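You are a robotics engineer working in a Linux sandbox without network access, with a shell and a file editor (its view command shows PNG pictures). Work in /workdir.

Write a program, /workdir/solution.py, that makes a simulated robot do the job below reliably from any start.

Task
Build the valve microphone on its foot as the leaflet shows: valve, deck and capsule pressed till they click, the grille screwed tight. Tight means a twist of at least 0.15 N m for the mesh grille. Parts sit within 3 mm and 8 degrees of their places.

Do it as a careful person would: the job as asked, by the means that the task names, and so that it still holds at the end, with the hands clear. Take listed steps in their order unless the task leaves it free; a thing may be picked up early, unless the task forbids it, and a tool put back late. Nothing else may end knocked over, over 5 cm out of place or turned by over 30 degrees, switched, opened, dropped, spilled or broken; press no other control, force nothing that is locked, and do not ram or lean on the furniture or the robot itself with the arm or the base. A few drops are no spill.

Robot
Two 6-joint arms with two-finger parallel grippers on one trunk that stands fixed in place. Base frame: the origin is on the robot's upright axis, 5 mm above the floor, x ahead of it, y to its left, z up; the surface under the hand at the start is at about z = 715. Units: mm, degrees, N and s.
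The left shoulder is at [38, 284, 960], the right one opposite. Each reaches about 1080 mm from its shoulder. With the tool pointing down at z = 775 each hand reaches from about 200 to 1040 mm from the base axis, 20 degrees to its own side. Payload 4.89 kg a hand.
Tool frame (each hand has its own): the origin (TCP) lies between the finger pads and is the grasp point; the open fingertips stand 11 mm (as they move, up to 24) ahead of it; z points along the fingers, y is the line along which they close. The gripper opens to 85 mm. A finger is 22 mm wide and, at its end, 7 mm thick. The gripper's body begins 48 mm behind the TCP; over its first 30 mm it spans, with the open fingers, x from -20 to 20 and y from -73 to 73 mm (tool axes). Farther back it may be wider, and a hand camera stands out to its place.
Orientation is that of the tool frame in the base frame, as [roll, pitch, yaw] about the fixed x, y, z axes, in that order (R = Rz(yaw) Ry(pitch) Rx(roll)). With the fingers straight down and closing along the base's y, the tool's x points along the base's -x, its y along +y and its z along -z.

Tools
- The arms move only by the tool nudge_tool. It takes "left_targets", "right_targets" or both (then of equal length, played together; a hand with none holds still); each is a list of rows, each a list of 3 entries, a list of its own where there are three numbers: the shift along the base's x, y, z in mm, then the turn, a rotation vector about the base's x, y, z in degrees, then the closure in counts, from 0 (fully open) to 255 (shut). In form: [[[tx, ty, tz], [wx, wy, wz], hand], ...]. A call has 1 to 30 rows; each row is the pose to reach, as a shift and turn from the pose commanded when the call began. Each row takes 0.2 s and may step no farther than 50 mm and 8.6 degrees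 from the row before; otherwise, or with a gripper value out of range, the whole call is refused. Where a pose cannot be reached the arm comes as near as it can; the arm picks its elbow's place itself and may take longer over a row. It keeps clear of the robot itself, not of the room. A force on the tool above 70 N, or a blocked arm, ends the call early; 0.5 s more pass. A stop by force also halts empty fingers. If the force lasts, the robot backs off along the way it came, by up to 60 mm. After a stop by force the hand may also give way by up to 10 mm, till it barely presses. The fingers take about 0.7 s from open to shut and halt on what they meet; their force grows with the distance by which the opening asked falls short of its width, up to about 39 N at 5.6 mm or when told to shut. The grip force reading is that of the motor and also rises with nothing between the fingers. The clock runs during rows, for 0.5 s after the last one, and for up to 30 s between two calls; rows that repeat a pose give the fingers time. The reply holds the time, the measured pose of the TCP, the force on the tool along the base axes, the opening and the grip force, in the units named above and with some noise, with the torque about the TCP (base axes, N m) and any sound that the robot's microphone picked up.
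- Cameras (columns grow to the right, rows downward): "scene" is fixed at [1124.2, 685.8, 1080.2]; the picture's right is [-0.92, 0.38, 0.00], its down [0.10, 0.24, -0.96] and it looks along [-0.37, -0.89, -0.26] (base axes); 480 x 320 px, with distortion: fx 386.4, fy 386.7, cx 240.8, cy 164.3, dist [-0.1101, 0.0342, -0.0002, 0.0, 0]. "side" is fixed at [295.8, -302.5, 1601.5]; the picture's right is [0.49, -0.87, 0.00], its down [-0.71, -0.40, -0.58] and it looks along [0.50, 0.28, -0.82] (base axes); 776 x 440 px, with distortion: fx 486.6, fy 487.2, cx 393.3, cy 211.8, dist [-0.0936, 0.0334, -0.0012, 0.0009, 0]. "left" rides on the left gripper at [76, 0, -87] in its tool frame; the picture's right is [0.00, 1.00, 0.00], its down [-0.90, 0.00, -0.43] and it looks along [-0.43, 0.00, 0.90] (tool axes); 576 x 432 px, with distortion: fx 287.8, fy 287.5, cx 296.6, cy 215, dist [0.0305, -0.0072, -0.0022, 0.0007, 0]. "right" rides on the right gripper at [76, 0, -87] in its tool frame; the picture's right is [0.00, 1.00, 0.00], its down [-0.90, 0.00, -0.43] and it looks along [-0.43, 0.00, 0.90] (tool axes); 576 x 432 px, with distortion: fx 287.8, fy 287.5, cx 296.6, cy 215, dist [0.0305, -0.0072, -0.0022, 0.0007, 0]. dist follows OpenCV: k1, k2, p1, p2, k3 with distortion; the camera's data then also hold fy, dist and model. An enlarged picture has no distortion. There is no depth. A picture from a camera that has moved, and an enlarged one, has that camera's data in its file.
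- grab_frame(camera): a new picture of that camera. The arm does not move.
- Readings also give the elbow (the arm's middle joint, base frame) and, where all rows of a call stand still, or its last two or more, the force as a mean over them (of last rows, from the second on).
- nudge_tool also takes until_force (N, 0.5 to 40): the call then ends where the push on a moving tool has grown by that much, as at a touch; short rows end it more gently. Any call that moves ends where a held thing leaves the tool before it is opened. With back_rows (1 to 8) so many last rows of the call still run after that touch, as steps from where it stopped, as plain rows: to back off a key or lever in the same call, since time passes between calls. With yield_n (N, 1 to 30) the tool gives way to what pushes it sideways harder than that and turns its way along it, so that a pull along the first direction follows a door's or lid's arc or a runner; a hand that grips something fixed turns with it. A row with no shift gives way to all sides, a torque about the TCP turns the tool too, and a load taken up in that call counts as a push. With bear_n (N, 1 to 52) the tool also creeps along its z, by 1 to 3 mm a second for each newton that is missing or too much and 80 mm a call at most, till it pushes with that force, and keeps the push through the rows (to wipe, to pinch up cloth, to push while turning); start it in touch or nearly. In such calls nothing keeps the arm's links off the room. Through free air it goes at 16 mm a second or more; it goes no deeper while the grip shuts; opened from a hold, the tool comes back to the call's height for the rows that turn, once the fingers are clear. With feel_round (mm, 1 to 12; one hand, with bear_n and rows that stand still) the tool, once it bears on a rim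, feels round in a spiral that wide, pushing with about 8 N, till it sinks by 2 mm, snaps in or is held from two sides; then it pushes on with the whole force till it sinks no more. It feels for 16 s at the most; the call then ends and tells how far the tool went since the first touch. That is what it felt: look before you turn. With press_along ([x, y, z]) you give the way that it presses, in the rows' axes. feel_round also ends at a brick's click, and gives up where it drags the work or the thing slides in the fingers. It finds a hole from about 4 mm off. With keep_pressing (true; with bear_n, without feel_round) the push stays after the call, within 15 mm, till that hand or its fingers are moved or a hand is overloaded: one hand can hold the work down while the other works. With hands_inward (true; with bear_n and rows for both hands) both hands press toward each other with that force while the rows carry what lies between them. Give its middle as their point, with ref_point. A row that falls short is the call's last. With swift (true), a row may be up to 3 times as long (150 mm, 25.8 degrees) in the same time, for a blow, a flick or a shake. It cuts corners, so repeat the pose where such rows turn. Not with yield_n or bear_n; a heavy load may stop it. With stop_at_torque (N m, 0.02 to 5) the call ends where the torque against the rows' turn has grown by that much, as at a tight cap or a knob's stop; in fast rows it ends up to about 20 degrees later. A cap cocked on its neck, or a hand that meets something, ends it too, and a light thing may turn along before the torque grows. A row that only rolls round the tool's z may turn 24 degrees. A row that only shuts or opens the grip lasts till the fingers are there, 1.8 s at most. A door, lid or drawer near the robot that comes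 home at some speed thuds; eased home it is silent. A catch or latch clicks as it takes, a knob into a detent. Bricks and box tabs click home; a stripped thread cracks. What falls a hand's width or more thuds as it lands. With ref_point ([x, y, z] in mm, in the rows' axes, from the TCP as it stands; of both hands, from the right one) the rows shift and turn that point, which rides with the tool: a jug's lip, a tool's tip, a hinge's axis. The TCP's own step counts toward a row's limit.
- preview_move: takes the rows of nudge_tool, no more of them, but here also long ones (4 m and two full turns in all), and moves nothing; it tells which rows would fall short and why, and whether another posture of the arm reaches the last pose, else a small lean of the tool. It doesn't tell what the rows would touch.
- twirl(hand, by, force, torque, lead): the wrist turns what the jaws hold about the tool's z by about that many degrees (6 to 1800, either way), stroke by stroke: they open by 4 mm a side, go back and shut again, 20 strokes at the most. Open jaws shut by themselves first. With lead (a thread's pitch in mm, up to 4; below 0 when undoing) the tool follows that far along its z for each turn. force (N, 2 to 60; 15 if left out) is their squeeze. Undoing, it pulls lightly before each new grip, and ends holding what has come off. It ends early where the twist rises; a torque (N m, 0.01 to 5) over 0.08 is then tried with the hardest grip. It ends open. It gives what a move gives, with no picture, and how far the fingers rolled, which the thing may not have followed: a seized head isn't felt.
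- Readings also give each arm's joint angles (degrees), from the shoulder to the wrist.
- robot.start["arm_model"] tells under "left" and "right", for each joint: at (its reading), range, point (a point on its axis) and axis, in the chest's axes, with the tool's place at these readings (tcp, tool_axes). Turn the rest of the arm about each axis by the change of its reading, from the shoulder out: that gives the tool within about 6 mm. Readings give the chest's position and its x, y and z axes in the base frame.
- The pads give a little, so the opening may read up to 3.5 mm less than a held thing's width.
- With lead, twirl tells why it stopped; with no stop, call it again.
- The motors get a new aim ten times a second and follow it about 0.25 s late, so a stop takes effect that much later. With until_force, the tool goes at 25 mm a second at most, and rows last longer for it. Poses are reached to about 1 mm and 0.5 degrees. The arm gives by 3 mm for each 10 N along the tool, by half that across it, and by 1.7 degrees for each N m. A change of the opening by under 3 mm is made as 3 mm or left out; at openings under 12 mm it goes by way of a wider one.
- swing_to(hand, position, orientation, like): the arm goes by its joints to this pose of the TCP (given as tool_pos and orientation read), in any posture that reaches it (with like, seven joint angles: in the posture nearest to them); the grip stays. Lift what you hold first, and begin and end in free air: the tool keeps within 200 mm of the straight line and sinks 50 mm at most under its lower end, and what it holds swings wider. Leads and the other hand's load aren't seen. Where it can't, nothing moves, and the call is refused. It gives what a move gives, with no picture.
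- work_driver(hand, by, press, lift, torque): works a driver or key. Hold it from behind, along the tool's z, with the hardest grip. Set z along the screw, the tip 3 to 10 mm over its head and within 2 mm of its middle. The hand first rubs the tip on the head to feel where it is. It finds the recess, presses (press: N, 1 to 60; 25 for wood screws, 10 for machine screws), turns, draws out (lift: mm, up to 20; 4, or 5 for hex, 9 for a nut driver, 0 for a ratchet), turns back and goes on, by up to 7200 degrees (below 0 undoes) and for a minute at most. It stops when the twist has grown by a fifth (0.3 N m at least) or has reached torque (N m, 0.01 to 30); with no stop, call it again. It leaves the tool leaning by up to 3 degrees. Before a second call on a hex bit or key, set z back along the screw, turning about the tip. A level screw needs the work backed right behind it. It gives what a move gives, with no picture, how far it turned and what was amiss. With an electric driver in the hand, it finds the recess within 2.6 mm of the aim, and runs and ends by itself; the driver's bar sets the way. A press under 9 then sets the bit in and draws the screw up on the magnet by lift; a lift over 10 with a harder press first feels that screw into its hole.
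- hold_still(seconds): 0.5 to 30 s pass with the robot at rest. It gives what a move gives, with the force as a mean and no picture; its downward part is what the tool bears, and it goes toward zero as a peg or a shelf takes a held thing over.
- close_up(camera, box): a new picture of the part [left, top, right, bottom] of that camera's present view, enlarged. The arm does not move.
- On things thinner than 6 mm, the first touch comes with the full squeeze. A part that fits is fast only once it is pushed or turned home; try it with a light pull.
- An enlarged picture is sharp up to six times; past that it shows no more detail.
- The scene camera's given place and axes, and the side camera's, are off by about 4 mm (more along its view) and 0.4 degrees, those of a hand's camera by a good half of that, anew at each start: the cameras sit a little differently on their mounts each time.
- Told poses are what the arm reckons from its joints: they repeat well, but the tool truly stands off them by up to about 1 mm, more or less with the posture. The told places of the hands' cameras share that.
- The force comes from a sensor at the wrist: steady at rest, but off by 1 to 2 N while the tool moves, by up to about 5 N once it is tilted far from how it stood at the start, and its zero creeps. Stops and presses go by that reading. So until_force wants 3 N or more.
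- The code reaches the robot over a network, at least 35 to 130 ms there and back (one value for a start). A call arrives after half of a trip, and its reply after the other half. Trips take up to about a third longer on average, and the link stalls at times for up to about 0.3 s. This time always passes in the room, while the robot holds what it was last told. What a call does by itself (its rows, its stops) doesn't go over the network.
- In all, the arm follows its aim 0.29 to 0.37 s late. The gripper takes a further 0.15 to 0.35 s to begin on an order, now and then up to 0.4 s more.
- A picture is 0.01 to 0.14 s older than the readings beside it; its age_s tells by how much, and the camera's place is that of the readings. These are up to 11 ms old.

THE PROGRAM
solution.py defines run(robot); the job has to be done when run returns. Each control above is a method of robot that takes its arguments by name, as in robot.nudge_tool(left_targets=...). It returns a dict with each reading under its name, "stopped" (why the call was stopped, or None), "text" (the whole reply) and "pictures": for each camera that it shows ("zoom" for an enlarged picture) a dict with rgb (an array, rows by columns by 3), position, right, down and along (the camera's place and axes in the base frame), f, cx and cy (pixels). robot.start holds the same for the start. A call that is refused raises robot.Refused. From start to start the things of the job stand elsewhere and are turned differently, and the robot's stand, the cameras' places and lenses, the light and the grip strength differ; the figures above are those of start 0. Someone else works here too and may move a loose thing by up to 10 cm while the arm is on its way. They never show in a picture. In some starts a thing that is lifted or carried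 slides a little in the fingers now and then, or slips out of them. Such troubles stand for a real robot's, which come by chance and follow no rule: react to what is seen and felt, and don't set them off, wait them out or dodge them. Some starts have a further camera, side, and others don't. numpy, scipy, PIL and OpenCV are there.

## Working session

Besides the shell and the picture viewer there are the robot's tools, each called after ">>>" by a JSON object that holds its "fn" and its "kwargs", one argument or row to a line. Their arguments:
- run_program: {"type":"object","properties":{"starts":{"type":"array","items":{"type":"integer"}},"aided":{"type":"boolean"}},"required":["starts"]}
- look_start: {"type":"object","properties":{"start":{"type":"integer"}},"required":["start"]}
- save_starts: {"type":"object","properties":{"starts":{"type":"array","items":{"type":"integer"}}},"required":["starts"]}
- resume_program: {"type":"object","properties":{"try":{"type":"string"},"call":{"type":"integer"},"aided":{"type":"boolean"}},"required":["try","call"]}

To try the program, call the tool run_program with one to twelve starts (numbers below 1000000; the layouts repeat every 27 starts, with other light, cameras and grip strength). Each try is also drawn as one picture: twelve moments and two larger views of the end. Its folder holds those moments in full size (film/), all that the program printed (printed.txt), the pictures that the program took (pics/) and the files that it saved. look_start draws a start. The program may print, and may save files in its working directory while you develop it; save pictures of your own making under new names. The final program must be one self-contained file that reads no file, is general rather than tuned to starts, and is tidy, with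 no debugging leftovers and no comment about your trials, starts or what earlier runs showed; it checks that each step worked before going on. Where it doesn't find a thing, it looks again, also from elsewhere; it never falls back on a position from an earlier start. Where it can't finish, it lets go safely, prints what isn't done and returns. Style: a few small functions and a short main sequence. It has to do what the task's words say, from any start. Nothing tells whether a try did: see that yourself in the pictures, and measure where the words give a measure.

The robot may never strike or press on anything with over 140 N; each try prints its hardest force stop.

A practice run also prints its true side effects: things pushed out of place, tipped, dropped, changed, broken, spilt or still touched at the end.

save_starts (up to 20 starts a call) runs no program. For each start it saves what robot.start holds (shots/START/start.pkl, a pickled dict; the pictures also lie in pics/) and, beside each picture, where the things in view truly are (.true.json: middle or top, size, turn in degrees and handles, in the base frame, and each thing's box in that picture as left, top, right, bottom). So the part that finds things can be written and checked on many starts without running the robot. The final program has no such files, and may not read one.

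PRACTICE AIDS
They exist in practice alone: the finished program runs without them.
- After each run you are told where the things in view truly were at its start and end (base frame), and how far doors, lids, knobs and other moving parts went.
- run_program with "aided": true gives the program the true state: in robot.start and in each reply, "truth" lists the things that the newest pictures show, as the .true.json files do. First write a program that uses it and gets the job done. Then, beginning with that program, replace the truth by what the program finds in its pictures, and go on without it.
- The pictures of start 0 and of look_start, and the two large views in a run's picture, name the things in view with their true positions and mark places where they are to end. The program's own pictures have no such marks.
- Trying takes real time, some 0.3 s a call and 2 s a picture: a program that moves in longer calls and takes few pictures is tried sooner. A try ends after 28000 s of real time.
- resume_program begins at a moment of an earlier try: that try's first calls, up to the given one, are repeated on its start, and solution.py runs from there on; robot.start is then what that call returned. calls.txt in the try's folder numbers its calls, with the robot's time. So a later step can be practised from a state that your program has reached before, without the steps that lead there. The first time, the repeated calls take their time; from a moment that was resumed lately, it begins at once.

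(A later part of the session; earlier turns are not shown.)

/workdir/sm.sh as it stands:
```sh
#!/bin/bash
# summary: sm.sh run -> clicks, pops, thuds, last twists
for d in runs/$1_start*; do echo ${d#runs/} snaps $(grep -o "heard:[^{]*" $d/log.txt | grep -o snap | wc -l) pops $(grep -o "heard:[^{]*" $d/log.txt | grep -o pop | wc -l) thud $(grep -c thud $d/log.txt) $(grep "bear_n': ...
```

>>> {"fn": "run_program", "kwargs": {
  "starts": [114,117,118,119,120,121,122,123,124,125]
}}

```text
start 114: the program ran to its end; ended at 1134 s after 874 calls; force stops 0; side effects: none; picture: runs/102_start114/film.png
truly, at the start (base frame, mm): transformer can middle [966.0, -173.0, 752.0], turned -83.0 degrees; round circuit card middle [962.0, -222.0, 749.0], turned -167.0 degrees; trim ring middle [498.0, -75.0, 734.0], turned -8.0 degrees; body tube middle [620.0, -146.0, 782.0], turned 153.0 degrees; foam windscreen middle [672.0, -38.0, 767.0], turned 104.0 degrees; miniature valve middle [910.0, -92.0, 764.0], turned 177.0 degrees; capsule deck middle [890.0, 43.0, 738.0], turned -170.0 degrees; microphone capsule middle [832.0, -189.0, 751.0], turned 1.0 degrees; mesh grille middle [554.0, 44.0, 753.0], turned -96.0 degrees; coiled lead middle [390.0, -450.0, 1139.0], turned -93.0 degrees; yellow duster middle [471.0, -245.0, 747.0], its own corners [[377.0, -241.0, 730.0], [483.0, -232.0, 730.0], [563.0, -318.0, 730.0], [386.0, -306.0, 730.0]], 30% lying open
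truly, at the end (base frame, mm): transformer can middle [802.0, -86.0, 801.0], turned -39.0 degrees; round circuit card middle [962.0, -222.0, 749.0], turned -167.0 degrees; trim ring middle [498.0, -75.0, 734.0], turned -8.0 degrees; body tube middle [620.0, -146.0, 782.0], turned 153.0 degrees; foam windscreen middle [672.0, -38.0, 767.0], turned 104.0 degrees; miniature valve middle [910.0, -92.0, 764.0], turned 177.0 degrees; capsule deck middle [890.0, 43.0, 738.0], turned -170.0 degrees; microphone capsule middle [832.0, -189.0, 751.0], turned 1.0 degrees; mesh grille middle [554.0, 44.0, 753.0], turned -96.0 degrees; coiled lead middle [390.0, -450.0, 1139.0], turned -93.0 degrees; microphone foot middle [802.0, -85.0, 807.0], turned 177.0 degrees; capsule holder middle [905.0, -185.0, 747.0], turned 177.0 degrees; microphone job board middle [801.0, -109.0, 736.0], turned 177.0 degrees
Mishap: the card cannot be gripped where it seems to be
Mishap: the card cannot be gripped where it seems to be
Mishap: the card cannot be gripped where it seems to be
Mishap: the card cannot be gripped where it seems to be
Mishap: the card cannot be gripped where it seems to be
Mishap: the card cannot be gripped where it seems to be
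Mishap: the card cannot be gripped where it seems to be
Mishap: the card cannot be gripped where it seems to be
EXC RuntimeError('too many mishaps')
built 1 t 1132.9 real 1517 can@161 card@208 MB 294

start 117: the program ran to its end; ended at 970 s after 554 calls; force stops 0; side effects: none; picture: runs/102_start117/film.png
truly, at the start (base frame, mm): transformer can middle [970.0, -68.0, 733.0], turned -158.0 degrees; round circuit card middle [642.0, -23.0, 717.0], turned -133.0 degrees; trim ring middle [621.0, -397.0, 715.0], turned -156.0 degrees; body tube middle [648.0, -274.0, 761.0], turned 172.0 degrees; foam windscreen middle [755.0, -263.0, 747.0], turned -132.0 degrees; miniature valve middle [806.0, -53.0, 743.0], turned -132.0 degrees; capsule deck middle [834.0, -171.0, 731.0], turned -117.0 degrees; microphone capsule middle [925.0, 6.0, 724.0], turned 139.0 degrees; mesh grille middle [557.0, -132.0, 734.0], turned 24.0 degrees; yellow duster middle [657.0, -491.0, 728.0], its own corners [[596.0, -562.0, 711.0], [654.0, -473.0, 711.0], [771.0, -463.0, 711.0], [652.0, -595.0, 711.0]], 30% lying open; microphone foot middle [736.0, -131.0, 784.0], turned -132.0 degrees; microphone job board middle [754.0, -148.0, 717.0], turned -132.0 degrees; capsule holder middle [878.0, -117.0, 727.0], turned -132.0 degrees; coiled lead middle [768.0, -681.0, 1121.0], turned -42.0 degrees
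truly, at the end (base frame, mm): transformer can middle [737.0, -132.0, 779.0], turned -130.0 degrees; round circuit card middle [737.0, -132.0, 796.0], turned -131.0 degrees; trim ring middle [737.0, -132.0, 768.0], turned -114.0 degrees; body tube middle [736.0, -132.0, 811.0], turned 168.0 degrees; foam windscreen middle [736.0, -132.0, 887.0], turned -134.0 degrees; miniature valve middle [737.0, -132.0, 813.0], turned 11.0 degrees; capsule deck middle [737.0, -132.0, 849.0], turned 47.0 degrees; microphone capsule middle [737.0, -132.0, 860.0], turned 30.0 degrees; mesh grille middle [737.0, -132.0, 873.0], turned 105.0 degrees; coiled lead middle [768.0, -681.0, 1121.0], turned -42.0 degrees
built 9 t 970.3 real 1248 gril@416 foam@518 MB 257

start 118: the program ran to its end; ended at 1033 s after 605 calls; force stops 0; side effects: none; picture: runs/102_start118/film.png
truly, at the start (base frame, mm): transformer can middle [970.0, -45.0, 724.0], turned 116.0 degrees; round circuit card middle [960.0, 30.0, 720.0], turned -97.0 degrees; trim ring middle [549.0, -179.0, 730.0], turned -148.0 degrees; body tube middle [649.0, -283.0, 768.0], turned 77.0 degrees; foam windscreen middle [763.0, -223.0, 751.0], turned 59.0 degrees; miniature valve middle [798.0, 1.0, 748.0], turned -131.0 degrees; capsule deck middle [778.0, 174.0, 722.0], turned -82.0 degrees; microphone capsule middle [674.0, 29.0, 723.0], turned -95.0 degrees; mesh grille middle [658.0, -182.0, 750.0], turned 29.0 degrees; yellow duster middle [657.0, -441.0, 730.0], its own corners [[597.0, -513.0, 714.0], [654.0, -423.0, 714.0], [771.0, -411.0, 714.0], [654.0, -545.0, 714.0]], 30% lying open; microphone foot middle [729.0, -79.0, 793.0], turned -131.0 degrees; microphone job board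 middle [748.0, -96.0, 719.0], turned -131.0 degrees; coiled lead middle [771.0, -629.0, 1123.0], turned -41.0 degrees; capsule holder middle [875.0, -65.0, 730.0], turned -131.0 degrees
truly, at the end (base frame, mm): transformer can middle [730.0, -80.0, 787.0], turned -159.0 degrees; round circuit card middle [730.0, -80.0, 805.0], turned -131.0 degrees; trim ring middle [729.0, -80.0, 775.0], turned -148.0 degrees; body tube middle [730.0, -80.0, 822.0], turned 75.0 degrees; foam windscreen middle [729.0, -80.0, 906.0], turned 60.0 degrees; miniature valve middle [730.0, -80.0, 824.0], turned -145.0 degrees; capsule deck middle [729.0, -80.0, 864.0], turned -130.0 degrees; microphone capsule middle [729.0, -80.0, 876.0], turned -45.0 degrees; mesh grille middle [729.0, -80.0, 891.0], turned 8.0 degrees
Mishap: the deck has been moved
built 9 t 1032.6 real 1265 gril@469 foam@570 MB 281

start 119: the program ran to its end; ended at 1518 s after 944 calls; force stops 0; side effects: none; picture: runs/102_start119/film.png
truly, at the start (base frame, mm): transformer can middle [966.0, -25.0, 741.0], turned -5.0 degrees; round circuit card middle [947.0, -170.0, 748.0], turned 169.0 degrees; trim ring middle [616.0, -25.0, 746.0], turned -130.0 degrees; body tube middle [655.0, -203.0, 785.0], turned -94.0 degrees; foam windscreen middle [582.0, -134.0, 768.0], turned 88.0 degrees; miniature valve middle [861.0, -130.0, 764.0], turned 176.0 degrees; capsule deck middle [731.0, -22.0, 747.0], turned 18.0 degrees; microphone capsule middle [1013.0, -162.0, 740.0], turned -138.0 degrees; mesh grille middle [503.0, -124.0, 756.0], turned -77.0 degrees; yellow duster middle [427.0, -280.0, 747.0], its own corners [[333.0, -274.0, 731.0], [439.0, -266.0, 731.0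], [518.0, -353.0, 731.0], [341.0, -339.0, 731.0]], 30% lying open; coiled lead middle [343.0, -483.0, 1140.0], turned -94.0 degrees; microphone foot middle [759.0, -123.0, 811.0], turned 176.0 degrees
truly, at the end (base frame, mm): transformer can middle [760.0, -123.0, 805.0], turned -46.0 degrees; round circuit card middle [759.0, -123.0, 823.0], turned 175.0 degrees; trim ring middle [759.0, -123.0, 792.0], turned -140.0 degrees; body tube middle [759.0, -123.0, 841.0], turned -94.0 degrees; foam windscreen middle [759.0, -124.0, 926.0], turned 112.0 degrees; miniature valve middle [759.0, -123.0, 843.0], turned -155.0 degrees; capsule deck middle [760.0, -123.0, 884.0], turned -5.0 degrees; microphone capsule middle [760.0, -123.0, 896.0], turned -151.0 degrees; mesh grille middle [760.0, -123.0, 911.0], turned 82.0 degrees; coiled lead middle [343.0, -483.0, 1140.0], turned -94.0 degrees
Mishap: the capsule cannot be gripped where it seems to be
Mishap: the capsule cannot be gripped where it seems to be
Mishap: the capsule cannot be gripped where it seems to be
Mishap: the foam slipped out of the fingers
built 9 t 1518.2 real 1756 gril@694 foam@814 MB 296

start 120: the program ran to its end; ended at 1036 s after 604 calls; force stops 0; side effects: none; picture: runs/102_start120/film.png
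truly, at the start (base frame, mm): transformer can middle [1017.0, 274.0, 737.0], turned 36.0 degrees; round circuit card middle [759.0, 448.0, 734.0], turned -53.0 degrees; trim ring middle [619.0, 400.0, 732.0], turned -56.0 degrees; body tube middle [708.0, 166.0, 780.0], turned 22.0 degrees; foam windscreen middle [830.0, 204.0, 764.0], turned -139.0 degrees; miniature valve middle [897.0, 407.0, 761.0], turned -139.0 degrees; capsule deck middle [898.0, 183.0, 742.0], turned 57.0 degrees; microphone capsule middle [1017.0, 378.0, 748.0], turned -40.0 degrees; mesh grille middle [663.0, 235.0, 763.0], turned 109.0 degrees; coiled lead middle [784.0, -211.0, 1137.0], turned -49.0 degrees; yellow duster middle [698.0, -8.0, 745.0], its own corners [[628.0, -70.0, 728.0], [698.0, 10.0, 728.0], [815.0, 5.0, 728.0], [680.0, -111.0, 728.0]], 30% lying open; microphone foot middle [821.0, 340.0, 804.0], turned -139.0 degrees; microphone job board middle [838.0, 321.0, 733.0], turned -139.0 degrees
truly, at the end (base frame, mm): transformer can middle [821.0, 340.0, 798.0], turned -158.0 degrees; round circuit card middle [821.0, 340.0, 815.0], turned 41.0 degrees; trim ring middle [821.0, 339.0, 786.0], turned -14.0 degrees; body tube middle [821.0, 340.0, 832.0], turned 13.0 degrees; foam windscreen middle [821.0, 340.0, 911.0], turned 111.0 degrees; miniature valve middle [821.0, 340.0, 833.0], turned 2.0 degrees; capsule deck middle [821.0, 340.0, 872.0], turned 42.0 degrees; microphone capsule middle [821.0, 340.0, 883.0], turned -37.0 degrees; mesh grille middle [821.0, 340.0, 897.0], turned -15.0 degrees; coiled lead middle [784.0, -211.0, 1137.0], turned -49.0 degrees
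built 9 t 1036.4 real 1331 gril@463 foam@567 MB 313

start 121: the program ran to its end; ended at 949 s after 602 calls; force stops 0; side effects: none; picture: runs/102_start121/film.png
truly, at the start (base frame, mm): transformer can middle [858.0, 97.0, 730.0], turned -150.0 degrees; round circuit card middle [970.0, -69.0, 738.0], turned 140.0 degrees; trim ring middle [611.0, -159.0, 736.0], turned 126.0 degrees; body tube middle [589.0, -281.0, 761.0], turned 71.0 degrees; foam windscreen middle [755.0, -256.0, 757.0], turned -132.0 degrees; miniature valve middle [865.0, -47.0, 753.0], turned -137.0 degrees; capsule deck middle [932.0, 47.0, 736.0], turned 90.0 degrees; microphone capsule middle [861.0, 12.0, 741.0], turned 16.0 degrees; mesh grille middle [652.0, -244.0, 756.0], turned 137.0 degrees; coiled lead middle [768.0, -667.0, 1130.0], turned -47.0 degrees; yellow duster middle [676.0, -467.0, 737.0], its own corners [[608.0, -531.0, 721.0], [675.0, -449.0, 721.0], [792.0, -450.0, 721.0], [662.0, -570.0, 721.0]], 30% lying open
truly, at the end (base frame, mm): transformer can middle [789.0, -117.0, 791.0], turned -131.0 degrees; round circuit card middle [789.0, -116.0, 809.0], turned -138.0 degrees; trim ring middle [789.0, -117.0, 779.0], turned 149.0 degrees; body tube middle [790.0, -116.0, 825.0], turned 78.0 degrees; foam windscreen middle [789.0, -116.0, 906.0], turned -126.0 degrees; miniature valve middle [789.0, -116.0, 827.0], turned -2.0 degrees; capsule deck middle [790.0, -116.0, 866.0], turned 42.0 degrees; microphone capsule middle [790.0, -116.0, 877.0], turned 12.0 degrees; mesh grille middle [790.0, -116.0, 891.0], turned 154.0 degrees; coiled lead middle [768.0, -667.0, 1130.0], turned -47.0 degrees
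Mishap: the can has been moved
built 9 t 949.4 real 1156 gril@478 foam@568 MB 282

start 122: the program ran to its end; ended at 1034 s after 583 calls; force stops 0; side effects: none; picture: runs/102_start122/film.png
truly, at the start (base frame, mm): transformer can middle [998.0, -200.0, 736.0], turned -92.0 degrees; round circuit card middle [984.0, -56.0, 732.0], turned 87.0 degrees; trim ring middle [518.0, -225.0, 730.0], turned -39.0 degrees; body tube middle [639.0, -278.0, 780.0], turned -143.0 degrees; foam windscreen middle [575.0, -79.0, 759.0], turned -35.0 degrees; miniature valve middle [869.0, -180.0, 760.0], turned 178.0 degrees; capsule deck middle [860.0, -27.0, 734.0], turned 24.0 degrees; microphone capsule middle [950.0, -299.0, 747.0], turned 99.0 degrees; mesh grille middle [633.0, -173.0, 763.0], turned 163.0 degrees; coiled lead middle [367.0, -552.0, 1135.0], turned -92.0 degrees; yellow duster middle [444.0, -346.0, 743.0], its own corners [[350.0, -343.0, 726.0], [455.0, -332.0, 726.0], [537.0, -416.0, 726.0], [360.0, -408.0, 726.0]], 30% lying open
truly, at the end (base frame, mm): transformer can middle [771.0, -177.0, 799.0], turned -66.0 degrees; round circuit card middle [772.0, -176.0, 818.0], turned 177.0 degrees; trim ring middle [772.0, -176.0, 787.0], turned -36.0 degrees; body tube middle [772.0, -176.0, 835.0], turned -136.0 degrees; foam windscreen middle [771.0, -177.0, 918.0], turned -145.0 degrees; miniature valve middle [772.0, -176.0, 836.0], turned -109.0 degrees; capsule deck middle [772.0, -176.0, 876.0], turned -4.0 degrees; microphone capsule middle [772.0, -176.0, 888.0], turned 153.0 degrees; mesh grille middle [772.0, -176.0, 903.0], turned -139.0 degrees; coiled lead middle [367.0, -552.0, 1135.0], turned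 -92.0 degrees; yellow duster middle [444.0, -346.0, 743.0], its own corners [[350.0, -343.0, 726.0], [455.0, -332.0, 726.0], [537.0, -416.0, 726.0], [360.0, -408.0, 726.0]], 30% lying open
built 9 t 1033.6 real 1254 gril@397 foam@547 MB 252

start 123: the program ran to its end; ended at 995 s after 603 calls; force stops 0; side effects: none; picture: runs/102_start123/film.png
truly, at the start (base frame, mm): transformer can middle [958.0, 145.0, 733.0], turned -88.0 degrees; round circuit card middle [1062.0, 258.0, 729.0], turned -164.0 degrees; trim ring middle [630.0, 281.0, 716.0], turned -57.0 degrees; body tube middle [808.0, 107.0, 763.0], turned -23.0 degrees; foam windscreen middle [690.0, -8.0, 736.0], turned -140.0 degrees; miniature valve middle [913.0, 306.0, 744.0], turned -135.0 degrees; capsule deck middle [785.0, 369.0, 720.0], turned 124.0 degrees; microphone capsule middle [770.0, 296.0, 732.0], turned 34.0 degrees; mesh grille middle [612.0, 114.0, 741.0], turned 63.0 degrees; yellow duster middle [735.0, -125.0, 729.0], its own corners [[669.0, -191.0, 712.0], [733.0, -107.0, 712.0], [850.0, -105.0, 712.0], [723.0, -228.0, 712.0]], 30% lying open; coiled lead middle [832.0, -322.0, 1121.0], turned -45.0 degrees
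truly, at the end (base frame, mm): transformer can middle [837.0, 229.0, 782.0], turned -31.0 degrees; round circuit card middle [836.0, 230.0, 799.0], turned -136.0 degrees; trim ring middle [837.0, 229.0, 770.0], turned -86.0 degrees; body tube middle [836.0, 230.0, 815.0], turned -26.0 degrees; foam windscreen middle [837.0, 230.0, 895.0], turned -137.0 degrees; miniature valve middle [836.0, 230.0, 817.0], turned -144.0 degrees; capsule deck middle [837.0, 230.0, 855.0], turned -137.0 degrees; microphone capsule middle [837.0, 230.0, 866.0], turned 36.0 degrees; mesh grille middle [837.0, 230.0, 880.0], turned -14.0 degrees; coiled lead middle [832.0, -322.0, 1121.0], turned -45.0 degrees
Mishap: the deck has been moved
built 9 t 995.4 real 1185 gril@474 foam@567 MB 282

start 124: the program ran to its end; ended at 1063 s after 650 calls; force stops 0; side effects: none; picture: runs/102_start124/film.png
truly, at the start (base frame, mm): transformer can middle [966.0, -396.0, 751.0], turned -92.0 degrees; round circuit card middle [1040.0, -279.0, 735.0], turned -41.0 degrees; trim ring middle [639.0, -115.0, 733.0], turned 122.0 degrees; body tube middle [552.0, -309.0, 751.0], turned -93.0 degrees; foam windscreen middle [683.0, -360.0, 765.0], turned -173.0 degrees; miniature valve middle [910.0, -257.0, 762.0], turned 177.0 degrees; capsule deck middle [852.0, -129.0, 737.0], turned -121.0 degrees; microphone capsule middle [1043.0, -152.0, 738.0], turned -12.0 degrees; mesh grille middle [572.0, -222.0, 753.0], turned 168.0 degrees; yellow duster middle [477.0, -415.0, 746.0], its own corners [[383.0, -411.0, 729.0], [489.0, -402.0, 729.0], [569.0, -487.0, 729.0], [392.0, -476.0, 729.0]], 30% lying open; coiled lead middle [396.0, -620.0, 1138.0], turned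 -93.0 degrees
truly, at the end (base frame, mm): transformer can middle [807.0, -251.0, 799.0], turned -10.0 degrees; round circuit card middle [807.0, -252.0, 817.0], turned -4.0 degrees; trim ring middle [807.0, -252.0, 788.0], turned -158.0 degrees; body tube middle [807.0, -252.0, 833.0], turned 10.0 degrees; foam windscreen middle [807.0, -252.0, 913.0], turned -122.0 degrees; miniature valve middle [807.0, -252.0, 835.0], turned -132.0 degrees; capsule deck middle [807.0, -252.0, 873.0], turned 176.0 degrees; microphone capsule middle [807.0, -252.0, 884.0], turned -84.0 degrees; mesh grille middle [807.0, -252.0, 898.0], turned 180.0 degrees; coiled lead middle [396.0, -620.0, 1138.0], turned -93.0 degrees; yellow duster middle [477.0, -415.0, 746.0], its own corners [[383.0, -411.0, 729.0], [489.0, -402.0, 729.0], [569.0, -487.0, 729.0], [392.0, -476.0, 729.0]], 30% lying open
Mishap: stopped in row 23 (right hand): the arm was blocked (forearm on something outside); the commanded pose is now the measured one
Mishap: the fingers missed the deck
built 9 t 1062.8 real 1313 gril@524 foam@616 MB 290

start 125: the program ran to its end; ended at 842 s after 503 calls; force stops 0; side effects: none; picture: runs/102_start125/film.png
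truly, at the start (base frame, mm): transformer can middle [847.0, -113.0, 736.0], turned 112.0 degrees; round circuit card middle [948.0, 11.0, 731.0], turned 96.0 degrees; trim ring middle [613.0, -91.0, 729.0], turned 14.0 degrees; body tube middle [598.0, -281.0, 756.0], turned -73.0 degrees; foam windscreen middle [740.0, -201.0, 752.0], turned -154.0 degrees; miniature valve middle [815.0, 20.0, 748.0], turned -128.0 degrees; capsule deck middle [931.0, 110.0, 721.0], turned -156.0 degrees; microphone capsule middle [845.0, 173.0, 722.0], turned -80.0 degrees; mesh grille middle [656.0, -174.0, 751.0], turned -35.0 degrees; yellow duster middle [697.0, -422.0, 729.0], its own corners [[640.0, -497.0, 712.0], [693.0, -405.0, 712.0], [809.0, -388.0, 712.0], [699.0, -527.0, 712.0]], 30% lying open; microphone foot middle [753.0, -59.0, 795.0], turned -128.0 degrees; coiled lead middle [820.0, -605.0, 1121.0], turned -38.0 degrees; microphone job board middle [773.0, -74.0, 718.0], turned -128.0 degrees
truly, at the end (base frame, mm): transformer can middle [754.0, -60.0, 789.0], turned 86.0 degrees; round circuit card middle [754.0, -60.0, 808.0], turned 52.0 degrees; trim ring middle [753.0, -60.0, 776.0], turned 16.0 degrees; body tube middle [754.0, -60.0, 826.0], turned -77.0 degrees; foam windscreen middle [754.0, -60.0, 913.0], turned -154.0 degrees; miniature valve middle [754.0, -60.0, 828.0], turned -149.0 degrees; capsule deck middle [754.0, -60.0, 870.0], turned -129.0 degrees; microphone capsule middle [754.0, -60.0, 882.0], turned -82.0 degrees; mesh grille middle [754.0, -60.0, 897.0], turned 144.0 degrees
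built 9 t 842.4 real 1075 gril@372 foam@470 MB 256
```

```bash
cd /workdir && ./sm.sh 102 2>&1 | tail -80
```

```text
102_start114 snaps 0 pops 0 thud 0
102_start117 snaps 3 pops 0 thud 0 0.16 0.15 0.39
102_start118 snaps 3 pops 0 thud 0 0.23 0.22 0.24
102_start119 snaps 4 pops 1 thud 0 0.31 0.28 0.39
102_start120 snaps 4 pops 1 thud 0 0.16 0.25 0.45
102_start121 snaps 3 pops 0 thud 0 0.22 0.23 0.52
102_start122 snaps 5 pops 2 thud 0 0.2 0.2 0.57
102_start123 snaps 3 pops 0 thud 0 0.05 0.24 0.41
102_start124 snaps 4 pops 1 thud 0 0.14 0.2 0.36
102_start125 snaps 5 pops 2 thud 0 0.15 0.26 0.66
```

```bash
cd /workdir && ls && cat t34.py && cat src/p8*.py
```

```text
CK
__pycache__
bak
ck
cp.py
data
dbg
dbg1.py
dev.py
e1.py
e2.py
e3.py
e4.py
e5.py
e6.py
e7.py
e8.py
e9.py
ed.py
ex1.py
ex3.py
ex4.py
ex5.py
ex6.py
ex7.py
ex8.py
lay.py
lg.sh
mic.py
mk.py
mont.py
o1
o2
old
pics
runs
sc1.py
shots
sl.sh
sm.sh
solution.py
src
st1.py
st2.py
start0
stub.py
t1.py
t10.py
t11.py
t2.py
t20.py
t21.py
t22.py
t23.py
t24.py
t25.py
t26.py
t27.py
t28.py
t29.py
t30.py
t31.py
t32.py
t33.py
t34.py
t35.py
t36.py
t37.py
t38.py
t39.py
t40.py
t41.py
t42.py
t43.py
t44.py
t45.py
t46.py
t47.py
t48.py
t49.py
t50.py
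t51.py
t6.py
t7.py
t8.py
t9.py
top.py
tq.sh
tr.py
tz.sh
v
vm.py
vm2.py
vs.py
from dev import *
import sys
w=pickle.load(open(sys.argv[1],'rb'));p=w.parts[sys.argv[2]]
print(p.pose,p.middle,w.table,w.builder.name,w.board[0][:3,3])
cv2.imwrite('v/m1.png',topmap(w))
al=copy.copy(w);al.arms=[]
for arm in w.arms:
    C=collections.Counter();ok=[]
    for g in grips(p):
        poses=p.pose@BEARINGS@g.pose
        a=awkwardness(al,arm,poses,g.width,45,[p.name])
        if a.min()<NEVER: ok.append((round(g.cost+a.min()),round(g.cost)))
        q=joints_for(arm.side,poses)
        for k in np.where(~np.isnan(q).any(1))[0][::3]:
            b=blame(w,arm,q[k],g.width+11,[p.name]);C[(b[0],b[2]) if b[1]<1.5 else 'free']+=1
    print(arm.name,sorted(ok)[:6],len(ok),C.most_common(6))
    print([s.round() for s in free_spots(al,arm,p)])
    for t in rests(p): print(t,getattr(plan_grasp(al,arm,p,stands(al,arm,p,t)),"cost",None))


# ---------------------------------------------------------------- choosing grasps

# For each part: the radius that the pads hold, how near they may come to the end that lies away
# from the hand, whether that end is the part's top, and how little such a hold is liked.
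HOLDS = {'can': [(10.54, 9.5, False, 0), (10.54, 14.8, False, 1), (10.54, 6, True, 1)],
         'card': [(11.8, 4.2, False, 0), (11.8, 8.5, False, 15), (19.67, 7, True, 1)],
         'valve': [(8.93, 18, False, 0), (8.93, 18, True, 1)],
         'deck': [(19.75, 2.5, False, 0), (19.75, 8, False, 10), (19.75, 13, False, 25), (19.75, 2.5, True, 1)],
         'capsule': [(14.95, 8.6, False, 0), (14.95, 13, False, 15), (14.95, 2, True, 1)],
         'ring': [(24.2, 1.4, False, 0), (24.2, 1.4, True, 0), (24.2, 5, False, 20), (24.2, 5, True, 20)],
         'tube': [(24, 50, False, 0), (24, 50, True, 0)],
         'grille': [(24.28, 14, False, 0), (24.28, 22, True, 1)],
         'foam': [(29.47, 18, False, 0), (29.47, 24, True, 1)]}

# How the pads may lie on a part: the tool's tilt against the part's axis, where that axis crosses the
# pads (off their middle, and in from their end), and how little such a grip is liked.
TILTS = [(0, 0, 3.5, 0)] + [(sign * tilt, sign * aside, depth, cost) for tilt, aside, depth, cost in (
    (8, 2, 3.5, 1.5), (15, 3.75, 3.5, 3), (22, 5.5, 3.5, 4.5), (30, 7.5, 3.5, 6), (36, 7.5, 3.5, 7.5),
    (42, 7.5, 3.5, 9), (45, 0, 3.5, 13), (52, 7.5, 3.5, 15), (60, 0, 3.5, 20), (75, 0, 4, 25),
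    (90, 0, 7, 30), (90, 0, 3, 35)) for sign in (1, -1)]
BEARINGS = np.array([turn(z=angle) for angle in np.arange(0, 360, 7.5)])
HALF_TURN = len(BEARINGS) // 2
NEVER, OPENING, STANDOFF = 1000, 11, 50

Grip = collections.namedtuple('Grip', 'pose width cost kind')


def pads_at(low, width, tilt, aside, depth):
    """The tool's pose in a part's frame, with the pads' lowest point at height low."""
    height = low + 3.5 + (7.5 - abs(aside)) * abs(np.sin(np.radians(tilt)))
    return shift(z=height) @ DOWN @ turn(y=-tilt) @ shift(-aside, 0, depth - fingertip(width))


def end_for_end(part):
    return shift(z=part.height) @ turn(y=180)


def grips(part):
    """The ways to hold the part, each at bearing zero, the best first; the last of them are by its two ends."""
    options = []
    for (radius, low, top, extra), (*tilt, cost) in itertools.product(HOLDS[part.name], TILTS):
        width = 2 * radius * part.size
        pose = (end_for_end(part) if top else turn()) @ pads_at(low * part.size, width, *tilt)
        options.append(Grip(pose, width, cost + extra, (part.name, len(options))))
    for way in (90, -90) if part.height + OPENING < 85 else ():
        pose = shift(z=part.height / 2) @ turn(x=way) @ shift(z=0.65 * part.radius - fingertip(part.height))
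        options.append(Grip(pose, part.height, 50, (part.name, len(options))))
    return sorted(options, key=lambda grip: grip.cost)


def awkwardness(world, arm, poses, width, rise, ignore=(), back=STANDOFF):
    """How tight it is to grip or let go at these tool poses, and to rise from there; NEVER if too tight."""
    backs = [poses @ shift(z=-z) for z in np.linspace(0, back, 4)]
    rises = [shift(z=z) @ poses for z in np.linspace(0, rise, int(rise / 25) + 2)]
    joints = joints_for(arm.side, np.array(backs + rises))
    room = np.where(np.isnan(joints).any((0, 2)), 0, 20.0)
    for k, q in enumerate(joints):
        alive, opened = room > 1.5, k < len(backs) and width > 0
        if alive.any():
            room[alive] = np.minimum(room[alive], world.clearance(arm, q[alive], width + OPENING * opened, ignore))
    spare = np.nan_to_num(np.minimum(joints - JOINT_RANGE[0], JOINT_RANGE[1] - joints).min((0, 2)))
    lean = 1 + poses[:, 2, 2]
    failed = sum(norm((poses - pose) * (60, 60, 60, 1), axis=(1, 2)) < 40 for pose in world.mishaps)
    return np.where(room > 1.5, 40 / np.maximum(room, 1.5) + 30 / (3 + spare) + 30 * lean ** 2 + 20 * failed, NEVER)


def spins(pose):
    """The pose, turned about the vertical to all bearings."""
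    return shift(*pose[:3, 3]) @ BEARINGS @ frame(axes=pose[:3, :3])


def on_foot(world, pose):
    return norm((pose - world.foot.pose)[:2, 3]) < world.foot.radius


def headroom(world, part, pose):
    """How far the part has to rise from this pose to be free."""
    lowest = apply(pose, part.rim)[:, 2].min()
    return max(45, on_foot(world, pose) * (world.foot.pose[2, 3] + world.foot.height + 20 - lowest))


def plan_grasp(world, arm, part, goals):
    """The best grip with which the arm can take the part to one of these poses, however turned; else None."""
    chosen, outlooks = Grip(None, 0, NEVER, None), [outlook(world, part, spins(goal)) for goal in goals]
    for grip in grips(part):
        if grip.cost + 4 + np.min(outlooks) > chosen.cost:
            break
        taking = grip.cost + 3 * world.uses[grip.kind] ** 2 + awkwardness(
            world, arm, part.pose @ BEARINGS @ grip.pose, grip.width, headroom(world, part, part.pose), [part.name])
        for goal, later in zip(goals, outlooks):
            if taking.min() + later.min() + 2 > chosen.cost or (on_foot(world, goal) and abs(grip.pose[2, 2]) < 0.6):
                continue
            giving = later + awkwardness(world, arm, spins(goal) @ grip.pose, grip.width, headroom(world, part, goal),
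                                         [part.name])
            keyed = part.spin_known and on_foot(world, goal)
            costs = taking + (np.minimum(giving, np.roll(giving, HALF_TURN)) if keyed else giving.min())
            if costs.min() < chosen.cost:
                chosen = grip._replace(pose=BEARINGS[costs.argmin()] @ grip.pose, cost=costs.min())
    return chosen if chosen.cost < NEVER else None


def outlook(world, part, poses):
    """How awkward it would be to take the part up again from these poses, by its top, and to set it upright."""
    if abs(poses[0, 2, 2]) > 0.3:
        return np.zeros(len(poses))
    radius, low, *_ = np.multiply(HOLDS[part.name][0], part.size)
    poses = np.array([shift(*pose[:3, 3]) @ turn(z=bearing(pose[:3, 2])) @ turn(y=90) for pose in poses])
    ends = [turn(), end_for_end(part)][:1 + (part.name in REVERSIBLE)]
    holds = [end @ turn(z=spin) @ pads_at(low, 2 * radius, tilt, 0, 3.5)
             for end in ends for spin in (0, 180) for tilt in (45, -45)]
    return np.min([awkwardness(world, world.builder, poses @ hold, 2 * radius, 45, [part.name, *SIDES])
                   for hold in holds], 0).clip(0, 100)


def seats(world, part):
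    """The poses in which the part belongs on the foot, but for a turn about its axis."""
    seat = world.foot.pose @ shift(z=SEATS[part.name][0] * part.size)
    return [seat, seat @ end_for_end(part)] if part.name in REVERSIBLE else [seat]


def free_spots(world, arm, part):
    """A few places on the bench where this arm can put the part down and the building arm has room."""
    spots = world.foot.pose[:3, 3] + grid(400, 20)
    spots = spots[[cv2.pointPolygonTest(world.ground, spot[:2].tolist(), False) > 0 for spot in spots]]
    spots[:, 2] = world.level(spots)
    spots = spots[(world.level(spots[:, None] + grid(1, 2) * (part.reach + 6)) == spots[:, 2:]).all(1)]
    room = np.min([norm((spots - other.middle)[:, :2], axis=1) - other.reach for other in world.others(part)], 0)
    merit = np.minimum(room - part.radius, 90)
    above = np.array([shift(*spot + UP * 60) @ BEARINGS[::12] @ DOWN for spot in spots])
    for worker in {arm, world.builder}:
        joints = joints_for(worker.side, above)
        merit += np.clip(world.clearance(worker, joints, ignore=[*SIDES, *BODIES]).max(1), -20, 30)
        merit -= 0.1 * np.maximum(norm(spots - arm_base(worker.side), axis=1) - 750, 0)
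    chosen = []
    for spot in spots[np.argsort(-merit)]:
        if all(norm(spot - other) > 70 for other in chosen):
            chosen.append(spot)
    return chosen[:3]


def rests(part):
    """The tilts at which the part may be put down: upright, or on its side; from there a card falls upright."""
    side = 65 if part.name == 'card' else 90
    return (0,), (side, -side)


def stands(world, arm, part, tilts):
    """Poses at free spots in which the part rests with its axis tilted by so much."""
    poses = [turn(y=tilt) @ shift(z=-part.height / 2) for tilt in tilts]
    return [shift(*spot - UP * apply(pose, part.rim)[:, 2].min()) @ pose
            for spot in free_spots(world, arm, part) for pose in poses]
```

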